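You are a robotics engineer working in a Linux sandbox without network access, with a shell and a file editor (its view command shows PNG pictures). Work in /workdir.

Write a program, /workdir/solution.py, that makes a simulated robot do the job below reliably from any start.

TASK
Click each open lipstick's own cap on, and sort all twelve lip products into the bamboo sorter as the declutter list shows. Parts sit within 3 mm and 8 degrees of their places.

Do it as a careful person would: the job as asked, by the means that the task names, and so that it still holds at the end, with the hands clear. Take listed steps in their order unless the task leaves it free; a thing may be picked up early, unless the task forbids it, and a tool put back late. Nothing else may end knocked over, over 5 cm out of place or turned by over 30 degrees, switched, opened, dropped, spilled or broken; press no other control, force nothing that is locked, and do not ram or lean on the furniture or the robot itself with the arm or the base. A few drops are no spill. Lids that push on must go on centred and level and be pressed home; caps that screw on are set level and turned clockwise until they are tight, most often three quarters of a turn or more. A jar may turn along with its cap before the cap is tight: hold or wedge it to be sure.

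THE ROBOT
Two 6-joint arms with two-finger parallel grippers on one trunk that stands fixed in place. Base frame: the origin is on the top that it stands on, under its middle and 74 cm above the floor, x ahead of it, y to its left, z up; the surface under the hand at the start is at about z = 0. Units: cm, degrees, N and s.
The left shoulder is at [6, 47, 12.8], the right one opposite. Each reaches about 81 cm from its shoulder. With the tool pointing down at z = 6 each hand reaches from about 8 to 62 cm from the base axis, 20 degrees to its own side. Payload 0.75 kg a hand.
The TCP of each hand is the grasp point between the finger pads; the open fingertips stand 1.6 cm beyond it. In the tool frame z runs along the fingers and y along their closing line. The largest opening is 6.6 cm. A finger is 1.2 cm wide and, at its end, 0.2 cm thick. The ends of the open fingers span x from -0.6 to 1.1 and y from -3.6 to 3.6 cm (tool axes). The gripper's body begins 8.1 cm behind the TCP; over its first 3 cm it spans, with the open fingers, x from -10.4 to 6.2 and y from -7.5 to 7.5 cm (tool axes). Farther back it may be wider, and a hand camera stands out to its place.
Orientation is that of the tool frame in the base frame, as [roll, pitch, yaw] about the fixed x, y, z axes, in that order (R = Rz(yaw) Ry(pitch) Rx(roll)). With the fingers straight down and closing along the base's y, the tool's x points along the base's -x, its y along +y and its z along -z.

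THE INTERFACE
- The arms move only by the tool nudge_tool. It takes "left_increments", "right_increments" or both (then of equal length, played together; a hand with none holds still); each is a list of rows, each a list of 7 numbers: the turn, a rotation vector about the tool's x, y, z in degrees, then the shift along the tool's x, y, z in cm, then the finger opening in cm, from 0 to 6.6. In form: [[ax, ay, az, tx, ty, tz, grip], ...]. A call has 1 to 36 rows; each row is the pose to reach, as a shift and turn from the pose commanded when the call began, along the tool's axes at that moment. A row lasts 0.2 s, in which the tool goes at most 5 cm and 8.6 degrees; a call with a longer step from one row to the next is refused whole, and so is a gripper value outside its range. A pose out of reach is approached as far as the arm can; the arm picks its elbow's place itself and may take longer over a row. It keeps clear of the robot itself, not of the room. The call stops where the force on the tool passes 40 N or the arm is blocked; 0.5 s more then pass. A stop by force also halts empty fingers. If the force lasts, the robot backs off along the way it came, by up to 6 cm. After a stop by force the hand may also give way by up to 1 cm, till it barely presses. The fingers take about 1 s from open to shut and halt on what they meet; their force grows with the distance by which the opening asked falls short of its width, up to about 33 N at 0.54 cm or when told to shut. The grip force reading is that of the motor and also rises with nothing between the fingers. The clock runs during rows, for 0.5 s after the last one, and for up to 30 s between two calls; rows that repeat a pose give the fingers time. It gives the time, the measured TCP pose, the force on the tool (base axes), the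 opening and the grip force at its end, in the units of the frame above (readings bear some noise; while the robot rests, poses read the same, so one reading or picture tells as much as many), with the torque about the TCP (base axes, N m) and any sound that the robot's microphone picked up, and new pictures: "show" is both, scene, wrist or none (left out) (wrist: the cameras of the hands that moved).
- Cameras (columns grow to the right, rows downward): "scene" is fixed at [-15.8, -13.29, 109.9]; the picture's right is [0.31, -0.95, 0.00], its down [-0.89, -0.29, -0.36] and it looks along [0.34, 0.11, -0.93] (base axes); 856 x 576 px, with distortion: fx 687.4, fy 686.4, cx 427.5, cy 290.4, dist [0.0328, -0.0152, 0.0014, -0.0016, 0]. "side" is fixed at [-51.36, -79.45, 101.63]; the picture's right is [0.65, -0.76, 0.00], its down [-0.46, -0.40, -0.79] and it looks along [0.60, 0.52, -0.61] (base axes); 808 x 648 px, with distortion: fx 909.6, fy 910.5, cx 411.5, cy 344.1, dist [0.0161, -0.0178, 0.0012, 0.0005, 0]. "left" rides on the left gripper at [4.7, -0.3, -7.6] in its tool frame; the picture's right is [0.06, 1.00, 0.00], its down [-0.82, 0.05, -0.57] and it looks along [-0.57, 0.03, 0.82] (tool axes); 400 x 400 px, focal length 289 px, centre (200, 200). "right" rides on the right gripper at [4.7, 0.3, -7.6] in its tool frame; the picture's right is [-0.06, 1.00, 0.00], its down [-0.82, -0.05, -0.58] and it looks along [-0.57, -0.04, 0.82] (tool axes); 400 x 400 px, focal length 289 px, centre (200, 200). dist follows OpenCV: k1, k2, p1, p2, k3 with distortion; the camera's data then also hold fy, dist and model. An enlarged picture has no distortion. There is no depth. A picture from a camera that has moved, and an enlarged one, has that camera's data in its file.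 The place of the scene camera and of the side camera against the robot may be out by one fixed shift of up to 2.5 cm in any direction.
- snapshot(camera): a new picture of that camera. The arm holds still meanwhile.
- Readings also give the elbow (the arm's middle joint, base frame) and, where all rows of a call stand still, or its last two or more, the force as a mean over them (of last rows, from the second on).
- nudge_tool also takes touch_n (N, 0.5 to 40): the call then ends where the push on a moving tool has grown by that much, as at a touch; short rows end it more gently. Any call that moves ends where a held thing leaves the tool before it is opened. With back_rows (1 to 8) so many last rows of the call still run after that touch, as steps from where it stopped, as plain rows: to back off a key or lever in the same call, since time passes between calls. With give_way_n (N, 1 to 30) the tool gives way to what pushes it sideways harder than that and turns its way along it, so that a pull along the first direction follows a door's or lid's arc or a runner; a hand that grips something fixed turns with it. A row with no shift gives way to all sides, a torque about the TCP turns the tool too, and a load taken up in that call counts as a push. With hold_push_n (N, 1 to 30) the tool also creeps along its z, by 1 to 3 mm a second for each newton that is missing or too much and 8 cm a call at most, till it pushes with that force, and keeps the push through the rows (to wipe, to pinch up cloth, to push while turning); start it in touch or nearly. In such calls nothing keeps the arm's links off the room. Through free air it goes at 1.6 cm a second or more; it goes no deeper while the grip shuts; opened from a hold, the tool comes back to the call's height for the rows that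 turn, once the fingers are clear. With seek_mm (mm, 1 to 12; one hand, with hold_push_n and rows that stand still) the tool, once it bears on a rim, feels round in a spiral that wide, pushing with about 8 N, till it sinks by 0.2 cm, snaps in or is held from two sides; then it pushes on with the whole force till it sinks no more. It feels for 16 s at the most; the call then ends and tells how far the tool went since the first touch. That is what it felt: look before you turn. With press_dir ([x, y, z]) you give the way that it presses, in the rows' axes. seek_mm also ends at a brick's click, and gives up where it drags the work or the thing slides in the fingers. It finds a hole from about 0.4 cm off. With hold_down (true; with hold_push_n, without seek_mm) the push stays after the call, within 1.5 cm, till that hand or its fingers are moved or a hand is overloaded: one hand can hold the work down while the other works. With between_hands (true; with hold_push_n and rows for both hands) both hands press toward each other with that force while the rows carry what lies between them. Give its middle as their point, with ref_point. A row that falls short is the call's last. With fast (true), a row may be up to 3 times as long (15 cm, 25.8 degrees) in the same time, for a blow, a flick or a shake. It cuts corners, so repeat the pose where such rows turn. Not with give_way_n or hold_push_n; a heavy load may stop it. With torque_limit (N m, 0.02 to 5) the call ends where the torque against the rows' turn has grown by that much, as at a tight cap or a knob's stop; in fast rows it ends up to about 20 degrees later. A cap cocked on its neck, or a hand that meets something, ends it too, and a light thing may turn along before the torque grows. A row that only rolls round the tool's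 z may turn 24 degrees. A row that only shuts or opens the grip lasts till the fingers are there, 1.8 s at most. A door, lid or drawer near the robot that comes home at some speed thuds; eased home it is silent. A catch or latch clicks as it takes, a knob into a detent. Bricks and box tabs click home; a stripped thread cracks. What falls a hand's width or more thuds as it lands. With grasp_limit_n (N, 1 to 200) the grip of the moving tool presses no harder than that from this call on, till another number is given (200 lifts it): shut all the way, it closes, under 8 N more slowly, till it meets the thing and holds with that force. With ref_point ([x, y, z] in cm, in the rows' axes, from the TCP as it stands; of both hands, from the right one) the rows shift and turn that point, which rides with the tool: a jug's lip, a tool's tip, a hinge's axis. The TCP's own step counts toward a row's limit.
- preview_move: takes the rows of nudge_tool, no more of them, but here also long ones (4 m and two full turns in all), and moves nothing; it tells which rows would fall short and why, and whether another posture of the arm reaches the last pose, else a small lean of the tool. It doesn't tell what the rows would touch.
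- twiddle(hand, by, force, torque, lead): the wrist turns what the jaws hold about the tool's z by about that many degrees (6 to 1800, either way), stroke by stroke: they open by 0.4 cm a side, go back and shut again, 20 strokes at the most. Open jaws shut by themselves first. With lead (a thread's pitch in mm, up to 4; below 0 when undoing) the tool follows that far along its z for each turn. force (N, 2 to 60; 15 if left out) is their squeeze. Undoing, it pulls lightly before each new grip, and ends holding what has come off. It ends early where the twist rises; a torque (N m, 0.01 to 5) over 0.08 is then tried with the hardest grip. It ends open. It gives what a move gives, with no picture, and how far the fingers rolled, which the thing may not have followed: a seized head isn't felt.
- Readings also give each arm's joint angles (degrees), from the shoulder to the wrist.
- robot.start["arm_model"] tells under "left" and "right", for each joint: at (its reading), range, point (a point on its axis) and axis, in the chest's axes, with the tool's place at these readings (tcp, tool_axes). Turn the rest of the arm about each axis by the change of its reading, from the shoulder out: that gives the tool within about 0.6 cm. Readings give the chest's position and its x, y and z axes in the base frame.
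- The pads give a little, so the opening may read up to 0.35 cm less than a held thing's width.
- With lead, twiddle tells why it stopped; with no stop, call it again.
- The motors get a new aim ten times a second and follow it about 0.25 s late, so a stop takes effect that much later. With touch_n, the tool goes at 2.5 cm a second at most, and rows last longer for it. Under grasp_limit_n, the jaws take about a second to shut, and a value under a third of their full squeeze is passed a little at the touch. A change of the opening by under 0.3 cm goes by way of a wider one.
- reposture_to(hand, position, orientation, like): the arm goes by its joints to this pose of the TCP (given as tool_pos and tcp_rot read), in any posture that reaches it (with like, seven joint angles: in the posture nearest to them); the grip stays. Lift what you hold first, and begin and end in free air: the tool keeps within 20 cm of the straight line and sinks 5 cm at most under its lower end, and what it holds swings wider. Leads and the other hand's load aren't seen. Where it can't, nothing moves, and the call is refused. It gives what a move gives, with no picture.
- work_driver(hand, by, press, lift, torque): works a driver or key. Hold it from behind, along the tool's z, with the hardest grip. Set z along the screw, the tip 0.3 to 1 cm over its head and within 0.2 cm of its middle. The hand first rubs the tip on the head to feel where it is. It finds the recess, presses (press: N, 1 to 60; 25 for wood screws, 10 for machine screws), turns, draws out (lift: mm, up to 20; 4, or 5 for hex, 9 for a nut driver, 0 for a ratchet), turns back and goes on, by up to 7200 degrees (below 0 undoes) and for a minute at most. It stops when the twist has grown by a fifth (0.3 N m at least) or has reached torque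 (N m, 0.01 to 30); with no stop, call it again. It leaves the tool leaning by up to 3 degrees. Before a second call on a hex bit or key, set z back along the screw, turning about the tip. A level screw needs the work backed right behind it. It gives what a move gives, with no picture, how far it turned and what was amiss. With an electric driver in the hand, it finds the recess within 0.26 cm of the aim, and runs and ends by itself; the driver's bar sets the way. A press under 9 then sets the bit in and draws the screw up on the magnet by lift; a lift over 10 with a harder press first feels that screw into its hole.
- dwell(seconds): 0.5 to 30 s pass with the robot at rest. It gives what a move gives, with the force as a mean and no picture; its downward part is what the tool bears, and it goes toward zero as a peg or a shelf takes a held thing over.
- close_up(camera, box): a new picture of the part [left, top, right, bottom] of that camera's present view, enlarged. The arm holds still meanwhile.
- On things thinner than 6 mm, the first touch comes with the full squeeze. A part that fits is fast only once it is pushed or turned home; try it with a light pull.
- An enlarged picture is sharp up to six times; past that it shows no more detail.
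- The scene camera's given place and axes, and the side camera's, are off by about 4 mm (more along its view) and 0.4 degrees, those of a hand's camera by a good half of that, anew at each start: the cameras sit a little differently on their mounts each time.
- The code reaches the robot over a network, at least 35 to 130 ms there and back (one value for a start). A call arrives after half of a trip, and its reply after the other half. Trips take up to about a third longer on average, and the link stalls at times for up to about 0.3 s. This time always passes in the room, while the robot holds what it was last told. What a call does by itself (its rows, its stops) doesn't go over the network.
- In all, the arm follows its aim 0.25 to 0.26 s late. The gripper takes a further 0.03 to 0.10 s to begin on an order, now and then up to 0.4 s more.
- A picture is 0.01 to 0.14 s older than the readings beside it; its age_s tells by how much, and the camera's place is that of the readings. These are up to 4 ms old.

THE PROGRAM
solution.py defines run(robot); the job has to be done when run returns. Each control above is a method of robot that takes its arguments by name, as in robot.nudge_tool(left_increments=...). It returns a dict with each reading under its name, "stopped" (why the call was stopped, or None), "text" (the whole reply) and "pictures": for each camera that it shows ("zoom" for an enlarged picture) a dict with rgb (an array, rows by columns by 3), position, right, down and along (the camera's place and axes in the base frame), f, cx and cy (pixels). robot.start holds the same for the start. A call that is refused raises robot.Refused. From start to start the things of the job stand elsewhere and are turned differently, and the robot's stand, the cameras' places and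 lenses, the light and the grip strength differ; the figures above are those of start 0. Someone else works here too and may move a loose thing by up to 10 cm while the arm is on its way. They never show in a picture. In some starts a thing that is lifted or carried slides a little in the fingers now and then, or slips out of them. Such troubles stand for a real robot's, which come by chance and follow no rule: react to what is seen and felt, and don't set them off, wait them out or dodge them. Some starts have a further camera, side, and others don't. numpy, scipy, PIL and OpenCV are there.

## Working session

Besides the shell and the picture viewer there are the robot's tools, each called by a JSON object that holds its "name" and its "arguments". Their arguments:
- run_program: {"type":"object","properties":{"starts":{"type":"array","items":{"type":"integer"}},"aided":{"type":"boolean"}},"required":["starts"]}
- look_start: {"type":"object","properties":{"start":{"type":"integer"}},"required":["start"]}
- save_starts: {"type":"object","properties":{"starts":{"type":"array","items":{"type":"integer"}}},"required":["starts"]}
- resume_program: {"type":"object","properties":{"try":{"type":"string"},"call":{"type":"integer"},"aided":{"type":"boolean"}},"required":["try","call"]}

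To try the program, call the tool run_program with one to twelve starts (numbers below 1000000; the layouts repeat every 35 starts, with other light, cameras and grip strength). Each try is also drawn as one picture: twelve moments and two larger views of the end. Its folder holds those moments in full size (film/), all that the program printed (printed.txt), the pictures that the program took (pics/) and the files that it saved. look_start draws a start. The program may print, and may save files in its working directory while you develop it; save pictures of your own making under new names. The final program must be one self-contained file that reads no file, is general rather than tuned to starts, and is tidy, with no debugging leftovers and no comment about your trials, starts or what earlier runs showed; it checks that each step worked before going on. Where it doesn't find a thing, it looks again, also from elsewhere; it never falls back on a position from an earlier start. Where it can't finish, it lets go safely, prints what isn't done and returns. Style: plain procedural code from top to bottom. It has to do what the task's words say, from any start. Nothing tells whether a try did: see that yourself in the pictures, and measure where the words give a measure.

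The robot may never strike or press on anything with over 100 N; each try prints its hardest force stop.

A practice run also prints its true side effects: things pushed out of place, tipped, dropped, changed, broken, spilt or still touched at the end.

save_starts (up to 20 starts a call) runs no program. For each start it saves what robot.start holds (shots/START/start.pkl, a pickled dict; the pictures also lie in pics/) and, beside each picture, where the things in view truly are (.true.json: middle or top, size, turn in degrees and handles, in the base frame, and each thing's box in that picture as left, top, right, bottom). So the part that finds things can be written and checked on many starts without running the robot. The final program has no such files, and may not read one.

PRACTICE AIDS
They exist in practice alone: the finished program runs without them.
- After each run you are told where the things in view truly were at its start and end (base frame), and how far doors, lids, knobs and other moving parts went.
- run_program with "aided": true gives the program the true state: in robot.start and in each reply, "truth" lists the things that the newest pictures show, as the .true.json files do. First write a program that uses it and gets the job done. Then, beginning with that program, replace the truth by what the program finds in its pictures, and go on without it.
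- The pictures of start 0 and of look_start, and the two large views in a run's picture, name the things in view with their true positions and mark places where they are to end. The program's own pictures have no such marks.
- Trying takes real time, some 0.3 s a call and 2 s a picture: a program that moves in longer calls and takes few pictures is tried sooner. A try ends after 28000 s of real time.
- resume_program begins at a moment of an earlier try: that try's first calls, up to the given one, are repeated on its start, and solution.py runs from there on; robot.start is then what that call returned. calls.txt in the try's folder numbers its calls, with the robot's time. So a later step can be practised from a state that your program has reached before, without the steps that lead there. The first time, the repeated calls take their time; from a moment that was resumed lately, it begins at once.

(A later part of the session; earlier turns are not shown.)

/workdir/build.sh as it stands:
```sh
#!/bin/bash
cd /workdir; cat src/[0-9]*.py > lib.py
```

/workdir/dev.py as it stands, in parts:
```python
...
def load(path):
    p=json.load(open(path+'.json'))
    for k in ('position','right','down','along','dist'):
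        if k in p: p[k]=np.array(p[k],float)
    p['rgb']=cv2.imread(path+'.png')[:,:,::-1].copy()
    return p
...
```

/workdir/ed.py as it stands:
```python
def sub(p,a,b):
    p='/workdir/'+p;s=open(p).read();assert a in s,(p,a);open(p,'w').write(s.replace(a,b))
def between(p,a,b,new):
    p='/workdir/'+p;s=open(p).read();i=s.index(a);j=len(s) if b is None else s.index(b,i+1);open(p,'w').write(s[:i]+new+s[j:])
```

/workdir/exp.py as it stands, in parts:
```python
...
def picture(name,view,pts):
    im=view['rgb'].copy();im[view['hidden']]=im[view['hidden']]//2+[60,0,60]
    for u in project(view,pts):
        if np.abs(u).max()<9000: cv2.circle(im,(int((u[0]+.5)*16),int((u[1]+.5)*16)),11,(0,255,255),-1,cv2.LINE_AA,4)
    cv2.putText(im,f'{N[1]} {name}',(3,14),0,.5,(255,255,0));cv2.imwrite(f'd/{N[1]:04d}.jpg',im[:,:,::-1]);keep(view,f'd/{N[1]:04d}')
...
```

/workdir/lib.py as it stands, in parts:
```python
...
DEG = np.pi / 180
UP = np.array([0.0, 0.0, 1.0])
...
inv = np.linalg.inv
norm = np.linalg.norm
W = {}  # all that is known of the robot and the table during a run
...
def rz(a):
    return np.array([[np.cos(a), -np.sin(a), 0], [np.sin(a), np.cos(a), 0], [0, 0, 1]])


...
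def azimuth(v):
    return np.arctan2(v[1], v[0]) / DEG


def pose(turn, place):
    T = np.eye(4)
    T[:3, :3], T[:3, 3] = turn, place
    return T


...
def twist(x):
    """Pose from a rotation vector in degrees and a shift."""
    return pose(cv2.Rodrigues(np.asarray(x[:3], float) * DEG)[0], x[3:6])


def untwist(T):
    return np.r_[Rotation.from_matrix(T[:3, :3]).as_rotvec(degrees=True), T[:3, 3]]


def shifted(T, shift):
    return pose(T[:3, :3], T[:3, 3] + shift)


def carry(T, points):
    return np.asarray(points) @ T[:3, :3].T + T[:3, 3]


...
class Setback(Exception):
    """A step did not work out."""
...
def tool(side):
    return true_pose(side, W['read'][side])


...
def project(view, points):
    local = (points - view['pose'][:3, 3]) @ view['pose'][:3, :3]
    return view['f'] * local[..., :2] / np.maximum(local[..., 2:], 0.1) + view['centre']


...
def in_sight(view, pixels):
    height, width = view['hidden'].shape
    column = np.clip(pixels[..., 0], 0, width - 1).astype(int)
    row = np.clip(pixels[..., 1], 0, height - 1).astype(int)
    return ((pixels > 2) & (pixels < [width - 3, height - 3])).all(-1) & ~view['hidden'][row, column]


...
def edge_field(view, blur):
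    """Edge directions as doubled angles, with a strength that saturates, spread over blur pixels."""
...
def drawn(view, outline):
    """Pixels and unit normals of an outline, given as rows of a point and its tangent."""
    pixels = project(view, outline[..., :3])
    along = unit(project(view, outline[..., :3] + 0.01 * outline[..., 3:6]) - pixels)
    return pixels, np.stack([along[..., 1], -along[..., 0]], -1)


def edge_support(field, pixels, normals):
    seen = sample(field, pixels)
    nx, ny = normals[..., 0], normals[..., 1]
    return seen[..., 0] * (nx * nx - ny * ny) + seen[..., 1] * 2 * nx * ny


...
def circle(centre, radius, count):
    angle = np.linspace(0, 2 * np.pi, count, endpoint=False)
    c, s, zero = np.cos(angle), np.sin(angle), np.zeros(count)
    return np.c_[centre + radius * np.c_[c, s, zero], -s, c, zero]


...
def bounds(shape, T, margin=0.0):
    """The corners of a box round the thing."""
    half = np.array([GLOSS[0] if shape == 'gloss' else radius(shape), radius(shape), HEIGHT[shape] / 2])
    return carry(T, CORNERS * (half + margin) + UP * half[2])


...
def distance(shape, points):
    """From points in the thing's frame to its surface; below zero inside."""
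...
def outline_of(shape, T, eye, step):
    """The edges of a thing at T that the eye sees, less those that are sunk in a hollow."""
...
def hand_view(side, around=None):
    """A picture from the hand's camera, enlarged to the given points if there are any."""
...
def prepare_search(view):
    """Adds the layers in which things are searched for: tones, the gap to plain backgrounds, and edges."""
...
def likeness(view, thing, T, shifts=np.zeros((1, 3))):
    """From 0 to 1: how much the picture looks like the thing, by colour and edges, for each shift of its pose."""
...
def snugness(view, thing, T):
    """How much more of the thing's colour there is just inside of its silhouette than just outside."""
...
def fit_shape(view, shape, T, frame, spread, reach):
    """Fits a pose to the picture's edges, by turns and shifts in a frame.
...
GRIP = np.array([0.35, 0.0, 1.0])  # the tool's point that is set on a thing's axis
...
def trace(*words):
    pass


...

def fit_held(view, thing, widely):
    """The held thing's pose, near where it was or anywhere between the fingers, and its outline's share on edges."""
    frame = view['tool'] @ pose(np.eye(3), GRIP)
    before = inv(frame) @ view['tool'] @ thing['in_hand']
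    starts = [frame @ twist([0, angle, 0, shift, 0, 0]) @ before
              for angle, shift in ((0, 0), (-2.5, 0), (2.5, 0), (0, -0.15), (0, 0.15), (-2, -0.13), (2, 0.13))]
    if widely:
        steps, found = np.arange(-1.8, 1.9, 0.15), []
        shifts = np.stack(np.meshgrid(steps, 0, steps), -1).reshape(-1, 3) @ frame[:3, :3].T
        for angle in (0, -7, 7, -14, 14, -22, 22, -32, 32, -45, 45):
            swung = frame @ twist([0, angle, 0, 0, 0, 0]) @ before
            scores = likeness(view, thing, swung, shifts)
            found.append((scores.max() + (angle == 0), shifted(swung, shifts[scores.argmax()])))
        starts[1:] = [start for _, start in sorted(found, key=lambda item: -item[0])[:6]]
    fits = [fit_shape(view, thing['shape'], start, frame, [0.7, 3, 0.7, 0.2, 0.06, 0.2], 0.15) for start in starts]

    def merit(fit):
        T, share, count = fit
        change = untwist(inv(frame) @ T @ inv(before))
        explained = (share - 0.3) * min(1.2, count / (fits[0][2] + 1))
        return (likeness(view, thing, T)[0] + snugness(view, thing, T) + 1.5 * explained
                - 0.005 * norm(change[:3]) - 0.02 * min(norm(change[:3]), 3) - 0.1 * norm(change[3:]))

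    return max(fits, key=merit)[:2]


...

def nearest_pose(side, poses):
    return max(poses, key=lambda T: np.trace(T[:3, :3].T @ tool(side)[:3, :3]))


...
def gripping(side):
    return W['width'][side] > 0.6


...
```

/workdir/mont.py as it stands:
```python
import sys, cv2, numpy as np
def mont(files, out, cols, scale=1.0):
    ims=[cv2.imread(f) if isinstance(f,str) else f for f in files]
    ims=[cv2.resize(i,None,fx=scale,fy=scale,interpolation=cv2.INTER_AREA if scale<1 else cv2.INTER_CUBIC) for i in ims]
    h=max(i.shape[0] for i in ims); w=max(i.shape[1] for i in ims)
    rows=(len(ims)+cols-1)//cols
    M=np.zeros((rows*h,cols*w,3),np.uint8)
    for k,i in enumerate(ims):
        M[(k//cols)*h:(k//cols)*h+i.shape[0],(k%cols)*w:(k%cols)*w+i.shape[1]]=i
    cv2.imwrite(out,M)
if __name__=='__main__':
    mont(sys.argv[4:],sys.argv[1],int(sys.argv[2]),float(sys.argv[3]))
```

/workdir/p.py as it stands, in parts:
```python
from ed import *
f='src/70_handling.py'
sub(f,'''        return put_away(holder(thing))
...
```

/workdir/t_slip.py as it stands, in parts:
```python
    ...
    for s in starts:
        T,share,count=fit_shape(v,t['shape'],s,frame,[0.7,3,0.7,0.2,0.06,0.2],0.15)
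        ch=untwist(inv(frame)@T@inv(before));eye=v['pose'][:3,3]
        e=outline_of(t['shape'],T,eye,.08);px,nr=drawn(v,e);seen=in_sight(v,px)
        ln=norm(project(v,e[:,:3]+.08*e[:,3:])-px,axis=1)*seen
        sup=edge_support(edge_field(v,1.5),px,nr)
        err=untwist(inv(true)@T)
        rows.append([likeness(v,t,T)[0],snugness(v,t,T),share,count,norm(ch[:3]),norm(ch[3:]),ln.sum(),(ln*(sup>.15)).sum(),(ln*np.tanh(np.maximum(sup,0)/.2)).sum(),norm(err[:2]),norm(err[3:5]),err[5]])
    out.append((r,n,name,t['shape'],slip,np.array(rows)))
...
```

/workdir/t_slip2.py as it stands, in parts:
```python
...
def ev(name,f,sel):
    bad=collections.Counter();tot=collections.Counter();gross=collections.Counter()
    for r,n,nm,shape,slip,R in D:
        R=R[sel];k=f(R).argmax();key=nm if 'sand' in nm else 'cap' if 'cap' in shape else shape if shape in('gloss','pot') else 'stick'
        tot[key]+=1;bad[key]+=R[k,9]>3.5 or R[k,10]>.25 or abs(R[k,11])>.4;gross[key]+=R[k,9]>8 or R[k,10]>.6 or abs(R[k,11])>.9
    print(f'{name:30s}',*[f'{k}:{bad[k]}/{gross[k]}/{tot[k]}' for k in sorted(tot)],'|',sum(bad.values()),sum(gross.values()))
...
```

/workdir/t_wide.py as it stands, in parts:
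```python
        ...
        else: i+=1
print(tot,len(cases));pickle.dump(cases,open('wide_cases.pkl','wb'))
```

```bash
cd /workdir && sed -n 1,140p src/60_planning.py
```

```text
# ---------------------------------------------------------------------------
# Planning: where the hands fit and what the arms reach
# ---------------------------------------------------------------------------

GRIP = np.array([0.35, 0.0, 1.0])  # the tool's point that is set on a thing's axis
GRIP_DEPTH = {'open slim': 5.0, 'open wide': 1.9, 'slim cap': 0.9, 'wide cap': 0.9,  # below the thing's top
              'slim': 1.8, 'wide': 1.5, 'pot': 0.45, 'gloss': 0.2}
FINGER = np.array([[1.6, -0.3, 0.95, 0, 0.3], [-1, -1.3, 1.45, 0.25, 1.35],  # z, then the limits in x and outward
                   [-4.5, -3, 2.8, 0.6, 2.8], [-7.2, -3, 2.8, 0.6, 2.8]])
TILTS = {0: 0, 12: 0.3, 22: 1.0, 30: 2.0, 37: 3.5, -12: 1.0, -24: 3.0}  # and what each costs
STANDING_UP_TILTS = {62: 0, 56: 0.5, 68: 0.5}
LYING_TILTS = {90: 0, -90: 0, 102: 0.5, -78: 0.5, 78: 1.0, -102: 1.0, 114: 2.0, -66: 2.0}
STOPOVER_COST = 4.5
SORTING_ORDER = ('gloss', 'pot', 'wide', 'slim')
PATIENCE = 6  # setbacks with one thing
TRAVEL_HEIGHT = 11.0
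SLACK = 0.3  # a thing that has slid in the fingers may be let go so much higher
ARM_FOOT = (10.0, 7.6)  # radius and height
LONGEST_SPAN = 59.2  # from shoulder to wrist


def shell(low, high, step):
    """Points on the faces of a box."""
    axes = [np.linspace(a, b, 2 + int((b - a) / step)) for a, b in zip(low, high)]
    grid = np.stack(np.meshgrid(*axes), -1).reshape(-1, 3)
    return grid[((grid == low) | (grid == high)).any(1)]


HAND_BODY = np.vstack([shell((-2.2, -7.8, -10), (2.2, 7.8, -7.2), 1.5), shell((3.3, -1.4, -9.3), (6.4, 1.4, -6.6), 1.5),
                       shell((-12.3, -2.5, -13.7), (-6, 2.5, -9), 2), shell((-4, -4, -23), (4, 4, -10), 3)])


def finger_section(z, opening):
    x0, x1, y0, y1 = (np.interp(-z, -FINGER[:, 0], FINGER[:, i]) for i in range(1, 5))
    return [(x, opening / 2 + y, z) for x in np.linspace(x0, x1, 4) for y in (y0, y1)]


@functools.cache
def hand_points(opening):
    """Points on the gripper, in the tool's frame."""
    finger = np.vstack([finger_section(z, opening) for z in np.arange(1.6, -7.2, -0.7)])
    return np.vstack([finger, finger * [1, -1, 1], HAND_BODY])


def loaded_hand(side):
    """Points on the gripper and on what it holds."""
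    points, held = hand_points(round(W['width'][side], 1)), W['held'][side]
    return np.vstack([points, bounds(held['shape'], held['in_hand'])]) if held else points


def segment_distance(points, a, b):
    along = np.clip((points - a) @ (b - a) / ((b - a) @ (b - a)), 0, 1)
    return norm(points - a - along[:, None] * (b - a), axis=1)


def room_to_furniture(side, T, points):
    """The least distance from the arm, and from these points on its hand at T, to walls, list, pole and robot."""
    elbow, wrist, _ = arm_points(side, inverse(side, T))
    where = np.vstack([carry(T, points), np.linspace(elbow, wrist, 6)])
    walls = (TABLE[0] + TABLE[1] - carry(inv(W['table']), where)[:, :2]).min(1)
    board = box_distance(carry(inv(W['list'] @ SHEET), where) - [14.85, 0, -0.3], [15.2, 21.3, 0.5])
    gaps = np.min([walls, board, segment_distance(where, np.zeros(3), np.array([-18, 0, 45])) - 5.5], 0)
    return min(gaps[:-6].min(), gaps[-6:].min() - 4.5, room_to_foot(side, T, points),
               segment_distance(where[:-6], SHOULDER[side], elbow).min() - 4)


def room_to_foot(side, T, points):
    """The least distance from these points on the hand at T to the arm's foot, as the robot reads it."""
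    x, y, z = (carry(forward(side, joints_for(side, T)), points) - SHOULDER[side] * [1, 1, 0]).T
    return overshoot(np.hypot(x, y) - ARM_FOOT[0], z - ARM_FOOT[1]).min()


def permitted(side, T, opening, margin):
    """Asks the robot, which keeps clear of itself, whether the hand may come down to T with a margin to its foot."""
    key = (side, opening, margin, *T.round(2).ravel())
    if key not in W['permitted']:
        if not W['held'][side] and not 0 <= W['opening'][side] - opening < 0.4:
            set_opening(side, opening)  # the preview goes by the present opening
        deeper = shifted(T, margin * unit(SHOULDER[side] * [1, 1, 0] - T[:3, 3]) - (margin + 0.1) * UP)
        path = joint_path(side, [shifted(T, TRAVEL_HEIGHT * UP), deeper])
        path[-1] += friction(path[-1]) * downward(side, path[-1]) - sag(path[-1])
        rows = [[*untwist(inv(W['aim'][side]) @ forward(side, q)).tolist(), opening]
                for q in path[::-1 - len(path) // 7][::-1]]
        short = call('preview_move', **{side + '_increments': rows}).get(side + ' hand would fall short', '')
        W['permitted'][key] = str(len(rows)) not in short.split('(')[0]
    return W['permitted'][key]


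def room_to_things(points, spared=()):
    """The least distance from points to the things on the table."""
    least, points = 9.0, points[points[:, 2] < TRAVEL_HEIGHT + 1]
    for thing in W['things']:
        if thing['pose'] is not None and all(thing['name'] != other['name'] for other in spared):
            near = points[(np.abs(points - middle(thing['shape'], thing['pose'])) < 6.5).all(1)]
            if len(near):
                least = min(least, distance(thing['shape'], carry(inv(thing['pose']), near)).min())
    return least


def room_to_ground(points):
    """The least distance from points to the table and the fixtures that lie on it."""
    gaps, points = [points[:, 2].min()], points[points[:, 2] < max(6, points[:, 2].min() + 1)]
    for name, top in (('sorter', SORTER_TOP), ('rack', RACK_TOP)):
        gaps.append(box_distance(carry(inv(W[name]), points), [*FOOTPRINT[name], top]).min())
    x, y, z = np.abs(carry(inv(W['tray']), points)).T
    rim = np.maximum(x - FOOTPRINT['tray'][0], y - FOOTPRINT['tray'][1])
    gaps += [overshoot(np.abs(rim + 0.3) - 0.45, z - TRAY_RIM).min(), overshoot(rim, z - TRAY_FLOOR).min()]
    gaps += [overshoot(norm(points[:, :2] - SHOULDER[side][:2], axis=1) - 11, z - 1).min() for side in SIDES]
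    return min(gaps)


def strain(side, T):
    """How awkward a tool pose is for the arm; infinite if it is out of reach."""
    wrist = T[:3, 3] - HAND * T[:3, 2] - SHOULDER[side]
    span, reach = norm(wrist), norm(wrist[:2])
    if span > LONGEST_SPAN or reach < 12:
        return np.inf
    waist, shoulder, elbow, roll, pitch, spin = inverse(side, T) / DEG - W['calibration'][side][:6]
    if not (abs(waist) < 120 and -95 < shoulder < 64 and 8 < elbow < 170
            and abs(roll) < 105 and 20 < pitch < 121 and abs(spin) < 165):
        return np.inf
    return norm([max(0, span - 50) / 8, max(0, 20 - reach) / 8, roll / 70, spin / 140, T[2, 1] / 0.13]) ** 2


def within_reach(side, T):
    """T, drawn toward the shoulder if it is too far from it."""
    wrist = T[:3, 3] - HAND * T[:3, 2] - SHOULDER[side]
    excess = norm(wrist[:2]) - np.sqrt((LONGEST_SPAN - 0.3) ** 2 - wrist[2] ** 2)
    return shifted(T, -unit(wrist * [1, 1, 0]) * max(0, excess))


def raised(side, T):
    """T, lifted till the hand and its load clear all things; a gloss that is held off its middle gets room to droop."""
    held, height = W['held'][side], TRAVEL_HEIGHT
    if held and held['shape'] == 'gloss':
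        height += 1.5 * abs(carry(inv(held['in_hand']), GRIP)[0])
    return within_reach(side, shifted(T, UP * max(0, height - carry(T, loaded_hand(side))[:, 2].min())))
```

```bash
cd /workdir && python3 - <<'E'
s=open('t_slip.py').read()
s=s.replace("""        T,share,count=fit_shape(v,t['shape'],s,frame,[0.7,3,0.7,0.2,0.06,0.2],0.15)
""","""      for rep in range(2):
        T,share,count=fit_shape(v,t['shape'],s,frame,[0.7,3,0.7,0.2,0.06,0.2],0.15) if rep==0 else fit_shape(v,t['shape'],fit_shape(v,t['shape'],s,frame,[0.3,5,0.3,0.4,0.03,0.4],0.3)[0],frame,[0.7,3,0.7,0.2,0.06,0.2],0.15)
""")
s=s.replace("sup=edge_support(edge_field(v,1.5),px,nr)","sup=edge_support(F,px,nr);sup2=edge_support(v['field'],px,nr)")
s=s.replace("    rows=[]\n","    rows=[];F=edge_field(v,1.5)\n")
s=s.replace("err[5]])","err[5],distance(t['shape'],carry(inv(T)@frame,0.4*UP)),(ln*np.tanh(np.maximum(sup2,0)/.2)).sum(),(ln*sup).sum(),(ln*sup2).sum()])")
open('t_slip.py','w').write(s)
E
export OMP_NUM_THREADS=1 OPENBLAS_NUM_THREADS=1; time (python3 t_slip.py 1 250 & python3 t_slip.py 2 250; wait)
```

```text
real	3m14.303s
user	6m18.790s
sys	0m2.565s
```

```bash
cd /workdir && cat > t_slip3.py <<'E'
exec(open('t_slip2.py').read().split("for nm,sel")[0])
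from scipy.optimize import minimize
def feats(R):
    L=R[:,6].mean()
    return np.c_[R[:,0],R[:,1],R[:,2],(R[:,2]-.3)*np.minimum(1.2,R[:,6]/R[0,6]),R[:,2]*R[:,6]/L,R[:,6]/L,R[:,8]/L,R[:,13]/L,R[:,14]/L,R[:,15]/L,R[:,4]/10,R[:,5],np.maximum(R[:,12],0)]
names='like snug share sharelen shareL L tanh tanh2 lin lin2 rot shift gap'.split()
def fit(cols,sel):
    X=[feats(R[sel])[:,cols] for *_,R in D];E=[np.minimum(R[sel][:,9]/3.5+R[sel][:,10]/.25+abs(R[sel][:,11])/.4,8) for *_,R in D]
    X=np.array(X);E=np.array(E);G=np.exp(-(E-E.min(1,keepdims=True))/.7)
    def loss(w):
        s=X@w;p=np.exp(s-s.max(1,keepdims=True));p/=p.sum(1,keepdims=True)
        return -np.log((p*G).sum(1)+1e-3).mean()+1e-4*w@w
    r=minimize(loss,np.zeros(len(cols)));w=r.x
    print(round(r.fun,3),dict(zip([names[c] for c in cols],w.round(1))));ev('',lambda R:feats(R)[:,cols]@w,sel)
A=np.arange(0,14,2);B=np.r_[0,np.arange(1,14,2)];C=np.r_[0,np.arange(1,24,2)]
for nm,sel in (('plain7',A),('double7',B),('double12',C),('double7+true',np.r_[B,24])):
    print('==',nm);ev('current',cur,sel);ev('oracle',lambda R:-(R[:,9]/3.5+R[:,10]/.25+abs(R[:,11])/.4),sel)
    fit(list(range(13)),sel);fit([0,1,4,5,10,11,12],sel);fit([0,1,2,7,5,10,11,12],sel);fit([0,1,2,9,10,11,12],sel)
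E
python3 t_slip3.py | sed 's/np.float64//g'
```

```text
== plain7
current                        cap:31/21/61 gloss:35/5/161 pot:1/1/68 sand:15/5/38 sandC:36/27/56 stick:22/13/116 | 140 72
oracle                         cap:13/1/61 gloss:11/0/161 pot:1/0/68 sand:8/2/38 sandC:16/2/56 stick:7/0/116 | 56 5
0.261 {'like': (5.8), 'snug': (3.9), 'share': (8.0), 'sharelen': (7.0), 'shareL': (4.5), 'L': (-5.1), 'tanh': (1.3), 'tanh2': (-1.2), 'lin': (6.4), 'lin2': (5.7), 'rot': (-1.5), 'shift': (-3.4), 'gap': (-2.7)}
                               cap:16/2/61 gloss:28/3/161 pot:2/2/68 sand:9/3/38 sandC:22/2/56 stick:10/0/116 | 87 12
0.36 {'like': (12.6), 'snug': (4.0), 'shareL': (17.0), 'L': (-0.7), 'rot': (-1.3), 'shift': (-2.2), 'gap': (-4.7)}
                               cap:20/4/61 gloss:32/5/161 pot:2/2/68 sand:15/2/38 sandC:23/4/56 stick:13/1/116 | 105 18
0.335 {'like': (8.5), 'snug': (4.1), 'share': (16.5), 'tanh2': (11.3), 'L': (-0.6), 'rot': (-1.4), 'shift': (-2.6), 'gap': (-3.4)}
                               cap:18/4/61 gloss:27/3/161 pot:1/1/68 sand:10/3/38 sandC:23/3/56 stick:11/0/116 | 90 14
0.288 {'like': (6.7), 'snug': (4.5), 'share': (16.4), 'lin2': (8.2), 'rot': (-1.4), 'shift': (-3.2), 'gap': (-2.6)}
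                               cap:16/2/61 gloss:26/3/161 pot:3/3/68 sand:9/3/38 sandC:23/2/56 stick:10/0/116 | 87 13
== double7
current                        cap:29/27/61 gloss:28/7/161 pot:4/4/68 sand:8/2/38 sandC:30/21/56 stick:21/20/116 | 120 81
oracle                         cap:2/0/61 gloss:9/1/161 pot:0/0/68 sand:6/0/38 sandC:16/1/56 stick:2/0/116 | 35 2
0.302 {'like': (7.2), 'snug': (5.7), 'share': (8.8), 'sharelen': (6.8), 'shareL': (3.6), 'L': (-6.8), 'tanh': (2.6), 'tanh2': (-2.3), 'lin': (6.1), 'lin2': (3.8), 'rot': (-1.9), 'shift': (-2.9), 'gap': (-2.4)}
                               cap:7/0/61 gloss:25/4/161 pot:2/2/68 sand:6/0/38 sandC:23/2/56 stick:7/1/116 | 70 9
0.371 {'like': (12.7), 'snug': (5.3), 'shareL': (16.7), 'L': (-4.0), 'rot': (-1.7), 'shift': (-2.1), 'gap': (-4.3)}
                               cap:10/0/61 gloss:27/4/161 pot:2/2/68 sand:8/0/38 sandC:23/3/56 stick:5/1/116 | 75 10
0.354 {'like': (9.7), 'snug': (5.1), 'share': (17.0), 'tanh2': (8.8), 'L': (-1.0), 'rot': (-1.8), 'shift': (-2.4), 'gap': (-3.1)}
                               cap:10/0/61 gloss:27/4/161 pot:0/0/68 sand:7/0/38 sandC:23/3/56 stick:5/2/116 | 72 9
0.329 {'like': (8.4), 'snug': (6.2), 'share': (16.6), 'lin2': (6.1), 'rot': (-1.7), 'shift': (-2.9), 'gap': (-2.7)}
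                               cap:8/0/61 gloss:22/3/161 pot:2/2/68 sand:6/0/38 sandC:22/3/56 stick:6/1/116 | 66 9
== double12
current                        cap:30/28/61 gloss:29/8/161 pot:4/4/68 sand:9/3/38 sandC:30/21/56 stick:34/33/116 | 136 97
oracle                         cap:2/0/61 gloss:10/1/161 pot:0/0/68 sand:6/0/38 sandC:15/0/56 stick:2/0/116 | 35 1
0.311 {'like': (7.2), 'snug': (6.1), 'share': (9.5), 'sharelen': (6.7), 'shareL': (3.3), 'L': (-7.0), 'tanh': (2.9), 'tanh2': (-1.0), 'lin': (6.1), 'lin2': (4.9), 'rot': (-1.9), 'shift': (-3.2), 'gap': (-2.9)}
                               cap:6/0/61 gloss:26/4/161 pot:2/2/68 sand:6/0/38 sandC:23/2/56 stick:7/1/116 | 70 9
0.392 {'like': (12.9), 'snug': (5.5), 'shareL': (17.7), 'L': (-3.8), 'rot': (-1.7), 'shift': (-2.1), 'gap': (-4.5)}
                               cap:9/0/61 gloss:27/4/161 pot:2/2/68 sand:8/0/38 sandC:23/2/56 stick:6/1/116 | 75 9
0.368 {'like': (9.3), 'snug': (5.4), 'share': (17.6), 'tanh2': (10.2), 'L': (-1.2), 'rot': (-1.8), 'shift': (-2.5), 'gap': (-3.4)}
                               cap:9/0/61 gloss:27/4/161 pot:0/0/68 sand:6/0/38 sandC:24/2/56 stick:5/2/116 | 71 8
0.338 {'like': (8.3), 'snug': (6.6), 'share': (17.1), 'lin2': (7.5), 'rot': (-1.8), 'shift': (-3.1), 'gap': (-3.4)}
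                               cap:7/0/61 gloss:24/3/161 pot:2/2/68 sand:6/0/38 sandC:22/2/56 stick:5/1/116 | 66 8
== double7+true
current                        cap:17/17/61 gloss:16/5/161 pot:3/3/68 sand:3/1/38 sandC:19/15/56 stick:19/19/116 | 77 60
oracle                         cap:0/0/61 gloss:0/0/161 pot:0/0/68 sand:0/0/38 sandC:0/0/56 stick:0/0/116 | 0 0
0.27 {'like': (6.6), 'snug': (7.5), 'share': (9.6), 'sharelen': (8.5), 'shareL': (6.2), 'L': (-4.2), 'tanh': (3.3), 'tanh2': (0.3), 'lin': (2.5), 'lin2': (0.8), 'rot': (-1.2), 'shift': (-2.5), 'gap': (-2.1)}
                               cap:0/0/61 gloss:12/1/161 pot:2/2/68 sand:2/0/38 sandC:10/0/56 stick:3/1/116 | 29 4
0.319 {'like': (9.7), 'snug': (6.6), 'shareL': (18.9), 'L': (-5.2), 'rot': (-1.1), 'shift': (-2.1), 'gap': (-3.8)}
                               cap:1/0/61 gloss:11/2/161 pot:2/2/68 sand:4/0/38 sandC:10/1/56 stick:4/1/116 | 32 6
0.309 {'like': (7.4), 'snug': (6.5), 'share': (19.5), 'tanh2': (7.2), 'L': (0.7), 'rot': (-1.2), 'shift': (-2.3), 'gap': (-2.7)}
                               cap:1/0/61 gloss:13/2/161 pot:2/2/68 sand:1/0/38 sandC:10/1/56 stick:3/1/116 | 30 6
0.304 {'like': (6.6), 'snug': (6.8), 'share': (19.2), 'lin2': (4.7), 'rot': (-1.2), 'shift': (-2.8), 'gap': (-2.0)}
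                               cap:0/0/61 gloss:13/1/161 pot:2/2/68 sand:2/0/38 sandC:8/0/56 stick:4/1/116 | 29 4
```

```bash
cd /workdir && cp lib.py lib_old.py && rm -rf src_b.bak && cp -r src src_b.bak && cp final.py v_c.py.bak && python3 - <<'E'
from ed import *
p='src/70_handling.py'
s=open(p).read()
a=s.index('def fit_held');b=s.index('def nearest_pose')
s=s[:a]+'''def edge_length(view, shape, T):
    """The length of a thing's outline in the picture, and that length weighted by the edges under it."""
    outline = outline_of(shape, T, view['pose'][:3, 3], 0.08)
    pixels, normals = drawn(view, outline)
    lengths = norm(project(view, outline[:, :3] + 0.08 * outline[:, 3:]) - pixels, axis=1) * in_sight(view, pixels)
    return lengths.sum(), lengths @ edge_support(view['field'], pixels, normals)


def slid_poses(view, thing, frame, before):
    """The likeliest poses to which a thing may have slid and swung between the fingers."""
    steps, found = np.arange(-1.8, 1.9, 0.15), []
    shifts = np.stack(np.meshgrid(steps, 0, steps), -1).reshape(-1, 3) @ frame[:3, :3].T
    for angle in (0, -7, 7, -14, 14, -22, 22, -32, 32, -45, 45):
        swung = frame @ twist([0, angle, 0, 0, 0, 0]) @ before
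        scores = likeness(view, thing, swung, shifts)
        found.append((scores.max() + (angle == 0), shifted(swung, shifts[scores.argmax()])))
    return [fit_shape(view, thing['shape'], start, frame, [0.3, 5, 0.3, 0.4, 0.03, 0.4], 0.3)[0]
            for _, start in sorted(found, key=lambda item: -item[0])[:7]]


def fit_held(view, thing, widely):
    """The held thing's pose, near where it was or anywhere between the fingers, and its outline's share on edges."""
    shape, frame = thing['shape'], view['tool'] @ pose(np.eye(3), GRIP)
    before = inv(frame) @ view['tool'] @ thing['in_hand']
    starts = [frame @ twist([0, angle, 0, shift, 0, 0]) @ before
              for angle, shift in ((0, 0), (-2.5, 0), (2.5, 0), (0, -0.15), (0, 0.15), (-2, -0.13), (2, 0.13))]
    if widely:
        starts[1:] = slid_poses(view, thing, frame, before)
    fits = [fit_shape(view, shape, start, frame, [0.7, 3, 0.7, 0.2, 0.06, 0.2], 0.15)[:2] for start in starts]
    length = np.mean([edge_length(view, shape, T)[0] for T, _ in fits]) + 1

    def merit(fit):
        T, share = fit
        change = untwist(inv(frame) @ T @ inv(before))
        beyond_tips = max(0, distance(shape, carry(inv(T) @ frame, 0.4 * UP)))
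        return (likeness(view, thing, T)[0] + 0.75 * snugness(view, thing, T)
                + 2 * share + 0.75 * edge_length(view, shape, T)[1] / length
                - 0.015 * norm(change[:3]) - 0.015 * min(norm(change[:3]), 3) - 0.3 * (norm(change[3:]) + beyond_tips))

    return max(fits, key=merit)


def sight_held(side):
    """Finds how the thing sits in the fingers, and returns the picture. It may have slid or swung in them."""
    thing = W['held'][side]
    if not gripping(side):
        raise Setback(f"{thing['name']} is not in the fingers")
    for margin, enough in ((0.7, 0.64), (2.5, 1.1), (0.7, 0.4)):
        view = hand_view(side, bounds(thing['shape'], tool(side) @ thing['in_hand'], margin))
        prepare_search(view)
        T, share = fit_held(view, thing, margin > 1)
        trace('held', thing, view, T, likeness(view, thing, T)[0], share)
        if share > enough or margin > 1:
            thing['in_hand'] = inv(view['tool']) @ T
        if share > enough:
            return view
    raise Setback(f"{thing['name']} cannot be made out in the fingers")


'''+s[b:]
open(p,'w').write(s)
E
./build.sh; cat > t_wide2.py <<'E'
import sys;sys.path.insert(0,'/workdir')
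from lib import *
import lib,lib_old,pickle,glob,time
from mont import mont
np.set_printoptions(linewidth=220,suppress=True,precision=2)
fs=[]
for r,n in pickle.load(open('wide_cases.pkl','rb')):
    w=pickle.load(open(sorted(glob.glob(r+'/s*.pkl'))[0],'rb'))[1];W.update(w);lib_old.W.update(w)
    v=pickle.load(open(f'{r}/d/{n+1:04d}.pkl','rb'));v['log']=np.log(v['rgb'].astype(np.float32)+6);t=v['thing']
    try: prepare_search(v)
    except Exception as e: print(r,n,e);continue
    t0=time.time();T,sh=fit_held(v,t,True);dt=time.time()-t0;To,so=lib_old.fit_held(v,t,True)
    f=v['tool']@pose(np.eye(3),GRIP);ch=lambda T:untwist(inv(f)@T@inv(t['in_hand'])@pose(np.eye(3),GRIP))[[1,3,5]]
    print(r[5:],n,t['shape'],f'{sh:.2f} {so:.2f} {dt:.1f}',ch(T),ch(To))
    if abs(ch(T)-ch(To)).dot([.1,1,1])>.5 or abs(ch(T)).dot([.1,1,1])>1:
        im=v['rgb'].copy()
        for TT,c in ((To,(255,0,0)),(T,(0,255,255))):
            for u in project(v,outline_of(t['shape'],TT,v['pose'][:3,3],.2)[:,:3]): cv2.circle(im,(int((u[0]+.5)*16),int((u[1]+.5)*16)),9,c,-1,cv2.LINE_AA,4)
        cv2.putText(im,f'{r[5:]} {n}',(3,14),0,.5,(255,255,0));fn=f'/tmp/w{len(fs)}.jpg';cv2.imwrite(fn,im[:,:,::-1]);fs.append(fn)
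mont(fs[:20],'v/a.png',5,1)
E
export OMP_NUM_THREADS=1 OPENBLAS_NUM_THREADS=1; python3 t_wide2.py
```

```text
029_start45 280 gloss 0.74 0.76 0.4 [ 1.76 -0.18 -0.18] [ 2.97 -0.15 -0.32]
029_start47 321 gloss 0.76 0.71 0.4 [-1.97  0.03 -0.42] [-0.54  0.   -0.05]
029_start47 628 slim 0.71 0.73 0.4 [-0.45  0.05 -0.05] [-0.48  0.05 -0.05]
029_start51 134 slim cap 0.73 0.70 0.2 [-1.28  0.04 -0.06] [-32.19   0.75   0.82]
029_start51 157 slim cap 0.75 0.72 0.2 [ 0.6  -0.05  0.75] [12.19  0.17  0.95]
036_start46 287 open wide 0.71 0.70 0.4 [-0.57 -0.01  0.1 ] [-0.62 -0.02  0.1 ]
036_start69 568 wide 0.76 0.76 0.3 [ 0.78 -0.08  0.11] [ 0.78 -0.08  0.11]
036_start69 683 slim 0.71 0.71 0.3 [ 0.79 -0.08  0.1 ] [ 0.79 -0.08  0.1 ]
040_start148 672 slim 0.73 0.73 0.3 [ 0.51 -0.    0.03] [ 0.51 -0.    0.03]
040_start148 702 slim 0.79 0.79 0.3 [-3.04  0.14 -0.11] [-3.04  0.14 -0.11]
040_start148 721 gloss 0.69 0.76 0.4 [13.1  -1.55 -1.75] [ 2.75 -1.62 -1.57]
040_start148 727 gloss 0.64 0.64 0.4 [-4.07  0.06 -0.02] [-4.07  0.06 -0.02]
040_start148 734 gloss 0.55 0.55 0.4 [ 3.83  0.07 -0.06] [ 3.83  0.07 -0.06]
040_start148 748 gloss 0.45 0.38 0.4 [-12.47  -0.37   0.22] [-0.67  0.09 -0.1 ]
040_start148 755 gloss 0.36 0.47 0.4 [ 2.03  0.07 -0.07] [-14.27  -0.57   0.4 ]
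040_start148 770 gloss 0.28 0.42 0.4 [-0.14  0.04 -0.08] [23.88  0.28 -0.46]
040_start148 777 gloss 0.42 0.42 0.4 [-0.2  -0.02  0.02] [-0.2  -0.02  0.02]
040_start151 386 gloss 0.62 0.62 0.4 [-1.19  0.13  0.02] [-1.12  0.13  0.01]
040_start151 402 gloss 0.63 0.61 0.4 [-1.69  0.13  0.06] [-1.38  0.14  0.03]
040_start166 507 wide 0.79 0.72 0.3 [ 4.48 -0.29  0.39] [ 5.95 -0.12  0.18]
040_start173 407 gloss 0.78 0.70 0.4 [ 2.51  0.18 -0.39] [ 1.28  0.06 -0.16]
041_start173 280 gloss 0.74 0.64 0.4 [-1.29 -0.1   0.15] [ 2.25 -0.16  0.18]
041_start173 285 gloss 0.66 0.66 0.4 [-0.07 -0.01  0.03] [-0.07 -0.01  0.03]
041_start173 290 gloss 0.66 0.67 0.4 [-0.04  0.02 -0.01] [ 0.    0.03 -0.02]
041_start173 312 gloss 0.66 0.66 0.4 [-0.11  0.    0.01] [-0.11  0.    0.01]
041_start173 328 gloss 0.69 0.61 0.4 [-1.33 -0.15  0.17] [ 2.37 -0.16  0.18]
041_start173 333 gloss 0.63 0.64 0.4 [-0.09  0.02 -0.  ] [-0.31 -0.02  0.04]
041_start173 338 gloss 0.69 0.69 0.4 [-0.17  0.    0.01] [-0.17  0.    0.01]
043_start150 868 gloss 0.58 0.56 0.4 [ 4.97  0.38 -0.53] [ 2.31  0.27 -0.16]
043_start150 873 gloss 0.65 0.62 0.4 [1.26 0.07 0.14] [-1.94 -0.14  0.96]
043_start150 879 gloss 0.65 0.61 0.4 [-1.9  -0.07 -0.02] [-1.04 -0.06  0.03]
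043_start150 886 gloss 0.67 0.65 0.4 [-1.75 -0.01 -0.03] [-1.74 -0.02 -0.03]
043_start150 892 gloss 0.72 0.72 0.4 [-0.99 -0.03  0.04] [-0.99 -0.03  0.04]
043_start152 633 slim 0.68 0.67 0.4 [ 0.74 -0.02  0.03] [ 0.7  -0.01  0.02]
043_start152 637 slim 0.67 0.67 0.4 [-0.03  0.   -0.  ] [-0.04  0.01 -0.  ]
051_start2115 623 slim 0.71 0.70 0.4 [ 0.22 -0.02  0.07] [ 0.2  -0.02  0.07]
051_start2122 390 gloss 0.78 0.70 0.4 [-8.42  0.12 -0.21] [ 0.86 -0.01  0.16]
051_start2123 319 gloss 0.63 0.60 0.4 [-1.73  0.53  2.39] [-2.02  0.54  2.22]
052_start2115 254 gloss 0.74 0.67 0.4 [ 3.88 -0.08 -0.23] [-0.06 -0.01  0.05]
052_start2115 347 gloss 0.63 0.63 0.4 [-0.93  0.06 -0.11] [-0.93  0.06 -0.11]
053_start2127 315 gloss 0.67 0.67 0.4 [ 1.48  0.02 -0.13] [ 1.48  0.02 -0.13]
053_start2127 606 slim 0.74 0.73 0.3 [ 0.41  0.01 -0.02] [ 0.36  0.02 -0.03]
053_start2128 324 gloss 0.69 0.69 0.4 [-0.19 -0.02 -0.01] [-0.19 -0.02 -0.01]
053_start2129 146 slim cap 0.78 0.78 0.2 [-2.33  0.06 -0.07] [-10.56   0.35   1.4 ]
053_start2129 150 slim cap 0.79 0.72 0.2 [ 0.53 -0.34 -0.16] [-0.68  0.07 -0.26]
```

View /workdir/v/a.png

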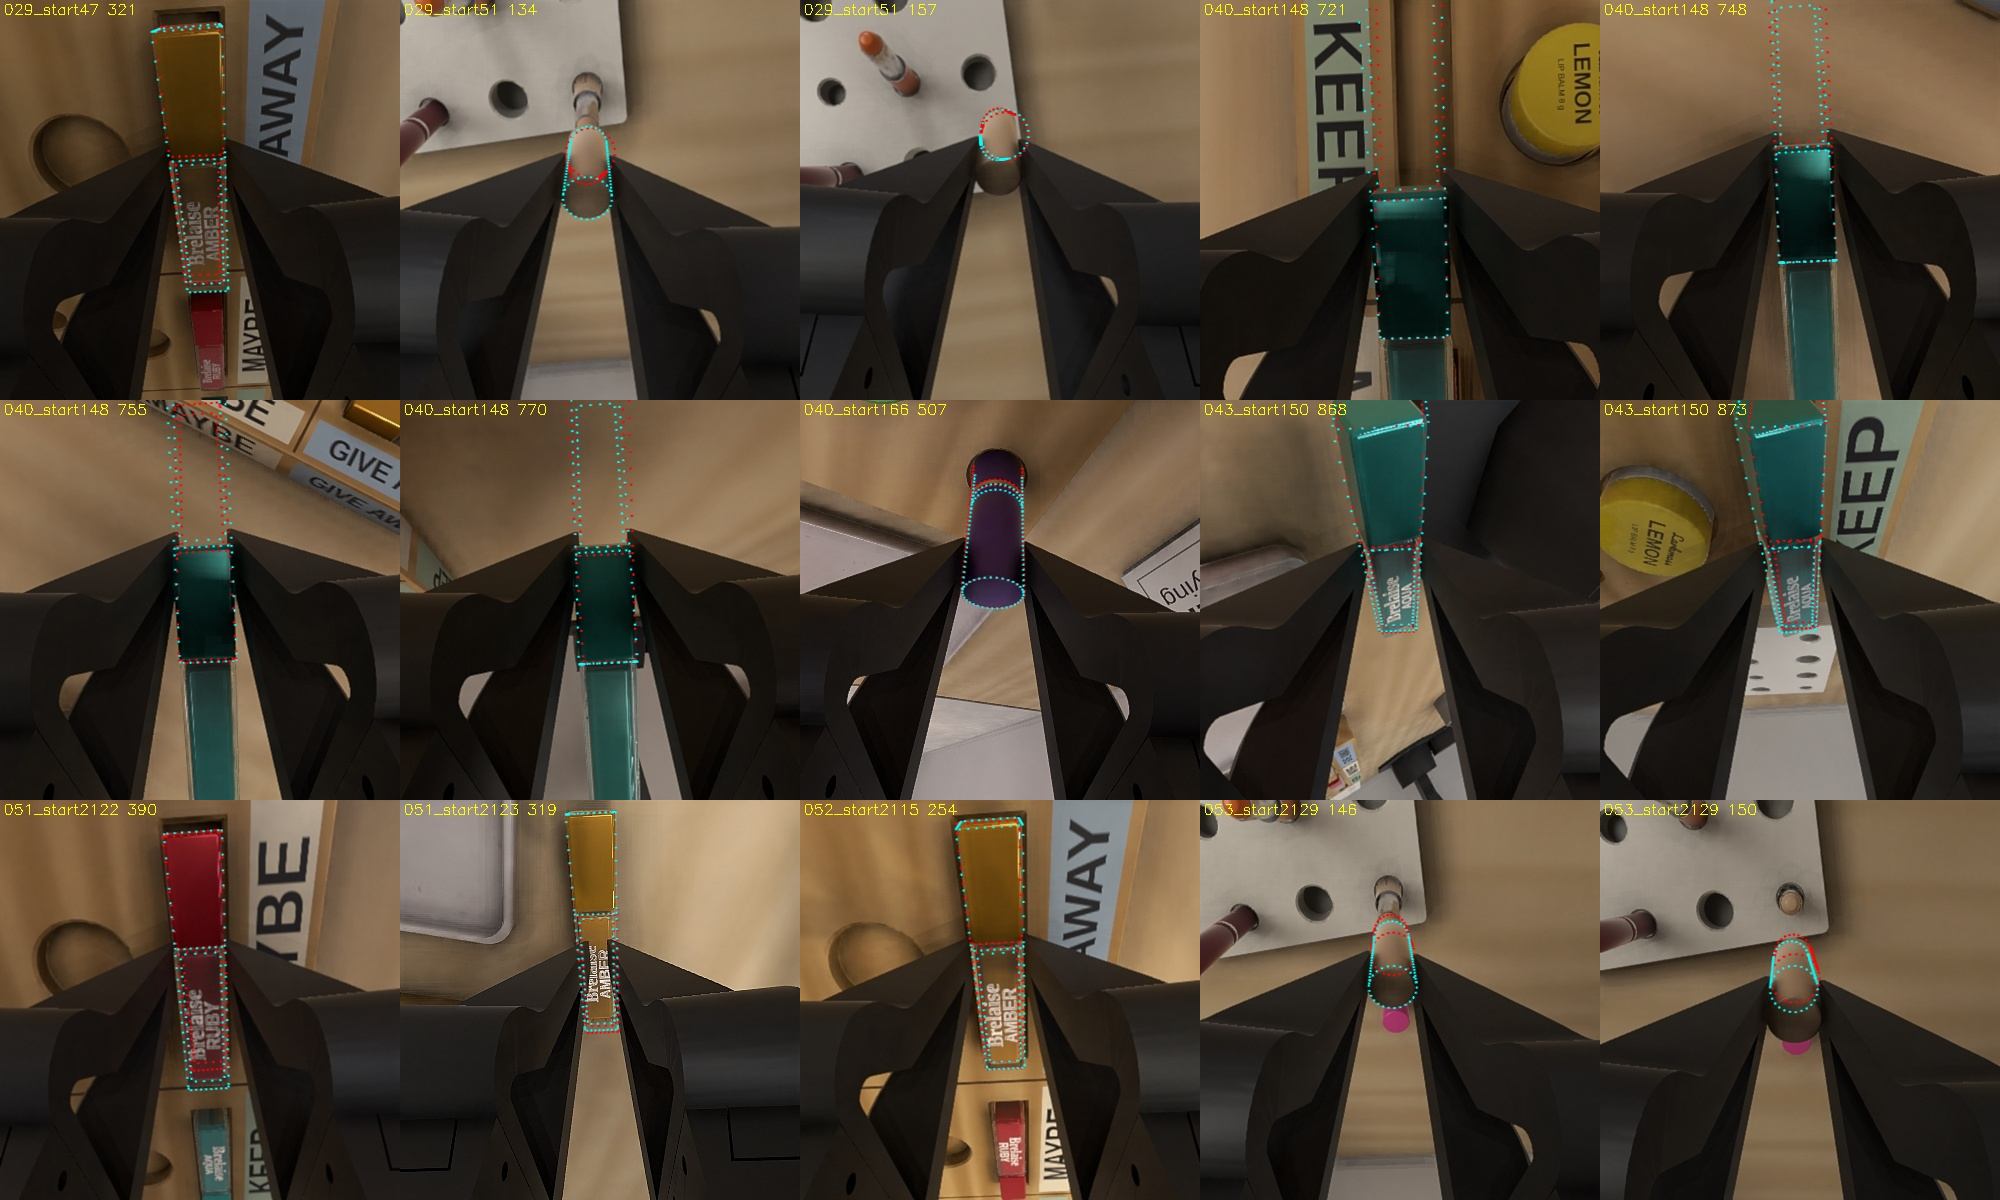

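```bash
cd /workdir && cat > t_track.py <<'E'
import sys;sys.path.insert(0,'/workdir')
from lib import *
import lib,lib_old,pickle,glob,time,re
part=int(sys.argv[1]);out=[]
runs=[r[:-8] for r in sorted(glob.glob('runs/*/log.txt')) if int(r[5:8])>=43]
for run in runs[part::2]:
  w=pickle.load(open(sorted(glob.glob(run+'/s*.pkl'))[0],'rb'))[1];W.update(w);lib_old.W.update(w);fresh=True;seq=None;last=-9
  for line in open(run+'/log.txt'):
    if ' width ' in line: fresh=True
    m=re.match(r'\[(\d+)\|\d+\] held (\w+)',line)
    if not m: continue
    n=int(m[1])
    if n==last+1: last=n;continue
    last=n
    v=pickle.load(open(f'{run}/d/{n:04d}.pkl','rb'));v['log']=np.log(v['rgb'].astype(np.float32)+6);t=v['thing']
    if fresh: ih=[t['in_hand']]*2;ih0=t['in_hand'];seq=[];out.append((run,n,m[2],t['shape'],seq))
    fresh=False;prepare_search(v);row=[]
    for k,L in enumerate((lib_old,lib)):
        t['in_hand']=ih[k];T,sh=L.fit_held(v,t,False);ih[k]=inv(v['tool'])@T
        d=v['tool'][:3,:3]@(ih[k]-ih0)[:3,3];d=rz(-azimuth(v['tool'][:3,0])*DEG)@d
        row.append([sh,untwist(ih[k]@inv(ih0))[1],*d])
    seq.append(row)
pickle.dump(out,open(f'track{part}.pkl','wb'))
E
cat > t_track2.py <<'E'
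import pickle,numpy as np
np.set_printoptions(linewidth=220,suppress=True,precision=3)
D=pickle.load(open('track0.pkl','rb'))+pickle.load(open('track1.pkl','rb'))
for key in ('sandC','slim cap','wide cap','slim','wide','pot','gloss'):
    S=[np.array(s) for r,n,nm,sh,s in D if key in(nm,sh) and len(s)>1]
    for k in (0,1):
        A=np.vstack([s[:,k] for s in S]);dev=np.vstack([s[:,k]-np.median(s[:,k],0) for s in S])
        print(f'{key:9s}',k,len(A),'low share',(A[:,0]<=.64).sum(),'mean',A.mean(0),'std',A[:,1:].std(0),'in-seq',dev[:,1:].std(0),'p95',np.percentile(abs(dev[:,1:3]),95,axis=0))
E
export OMP_NUM_THREADS=1 OPENBLAS_NUM_THREADS=1; time (python3 t_track.py 0 & python3 t_track.py 1; wait); python3 t_track2.py
```

```text
Traceback (most recent call last):
  File "/workdir/t_track.py", line 7, in <module>
    w=pickle.load(open(sorted(glob.glob(run+'/s*.pkl'))[0],'rb'))[1];W.update(w);lib_old.W.update(w);fresh=True;seq=None;last=-9
                       ~~~~~~~~~~~~~~~~~~~~~~~~~~~~~~~~^^^
IndexError: list index out of range
Traceback (most recent call last):
  File "/workdir/t_track.py", line 7, in <module>
    w=pickle.load(open(sorted(glob.glob(run+'/s*.pkl'))[0],'rb'))[1];W.update(w);lib_old.W.update(w);fresh=True;seq=None;last=-9
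                       ~~~~~~~~~~~~~~~~~~~~~~~~~~~~~~~~^^^
IndexError: list index out of range

real	1m6.203s
user	1m46.145s
sys	0m2.827s
Traceback (most recent call last):
  File "/workdir/t_track2.py", line 3, in <module>
    D=pickle.load(open('track0.pkl','rb'))+pickle.load(open('track1.pkl','rb'))
                  ~~~~^^^^^^^^^^^^^^^^^^^
FileNotFoundError: [Errno 2] No such file or directory: 'track0.pkl'
```

```bash
cd /workdir && sed -i "s/if int(r\[5:8\])>=43\]/if int(r[5:8])>=43 and glob.glob(r[:-8]+'\/s*.pkl')]/" t_track.py; export OMP_NUM_THREADS=1 OPENBLAS_NUM_THREADS=1; time (python3 t_track.py 0 & python3 t_track.py 1; wait); python3 t_track2.py
```

```text
sandC     0 51 low share 1 mean [ 0.843 -1.548 -0.131  0.011 -0.112] std [4.52  0.233 0.017 0.144] in-seq [3.546 0.171 0.006 0.084] p95 [7.234 0.375]
sandC     1 51 low share 1 mean [ 0.849 -1.643 -0.129  0.011 -0.098] std [4.459 0.235 0.017 0.127] in-seq [3.29  0.178 0.006 0.086] p95 [6.846 0.388]
slim cap  0 125 low share 1 mean [ 0.869 -0.515 -0.068  0.014 -0.065] std [3.061 0.165 0.021 0.132] in-seq [2.282 0.11  0.005 0.06 ] p95 [6.63  0.338]
slim cap  1 125 low share 1 mean [ 0.871 -0.55  -0.068  0.014 -0.06 ] std [3.038 0.165 0.021 0.123] in-seq [2.116 0.115 0.005 0.06 ] p95 [6.446 0.36 ]
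wide cap  0 120 low share 0 mean [ 0.906  0.593  0.012  0.02  -0.001] std [1.034 0.065 0.024 0.12 ] in-seq [0.381 0.01  0.004 0.028] p95 [0.923 0.022]
wide cap  1 120 low share 0 mean [ 0.905  0.652  0.011  0.021 -0.005] std [1.046 0.065 0.024 0.12 ] in-seq [0.437 0.011 0.004 0.031] p95 [0.938 0.022]
slim      0 174 low share 4 mean [ 0.765 -0.459 -0.213  0.012 -0.081] std [1.552 0.128 0.05  0.087] in-seq [0.651 0.078 0.017 0.041] p95 [1.482 0.156]
slim      1 174 low share 4 mean [ 0.765 -0.429 -0.22   0.012 -0.088] std [1.642 0.116 0.05  0.091] in-seq [0.678 0.07  0.018 0.042] p95 [1.47  0.161]
wide      0 200 low share 0 mean [ 0.806  0.353  0.04   0.024 -0.02 ] std [1.356 0.153 0.047 0.111] in-seq [0.988 0.1   0.015 0.044] p95 [2.288 0.251]
wide      1 200 low share 1 mean [ 0.805  0.381  0.035  0.025 -0.025] std [1.308 0.147 0.048 0.112] in-seq [0.992 0.1   0.016 0.045] p95 [2.192 0.256]
pot       0 196 low share 0 mean [0.889 0.688 0.051 0.004 0.046] std [0.78  0.073 0.03  0.148] in-seq [0.54  0.015 0.006 0.028] p95 [1.449 0.033]
pot       1 196 low share 0 mean [0.89  0.728 0.052 0.004 0.046] std [0.762 0.073 0.03  0.148] in-seq [0.512 0.015 0.006 0.028] p95 [1.379 0.033]
gloss     0 416 low share 10 mean [ 0.761  0.107 -0.021  0.023  0.03 ] std [2.317 0.135 0.05  0.208] in-seq [1.737 0.049 0.018 0.078] p95 [4.194 0.109]
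gloss     1 416 low share 12 mean [ 0.759 -0.271 -0.017  0.023  0.012] std [2.549 0.134 0.05  0.212] in-seq [1.921 0.048 0.016 0.07 ] p95 [3.906 0.108]
real	2m39.596s
user	4m45.877s
sys	0m7.582s
```

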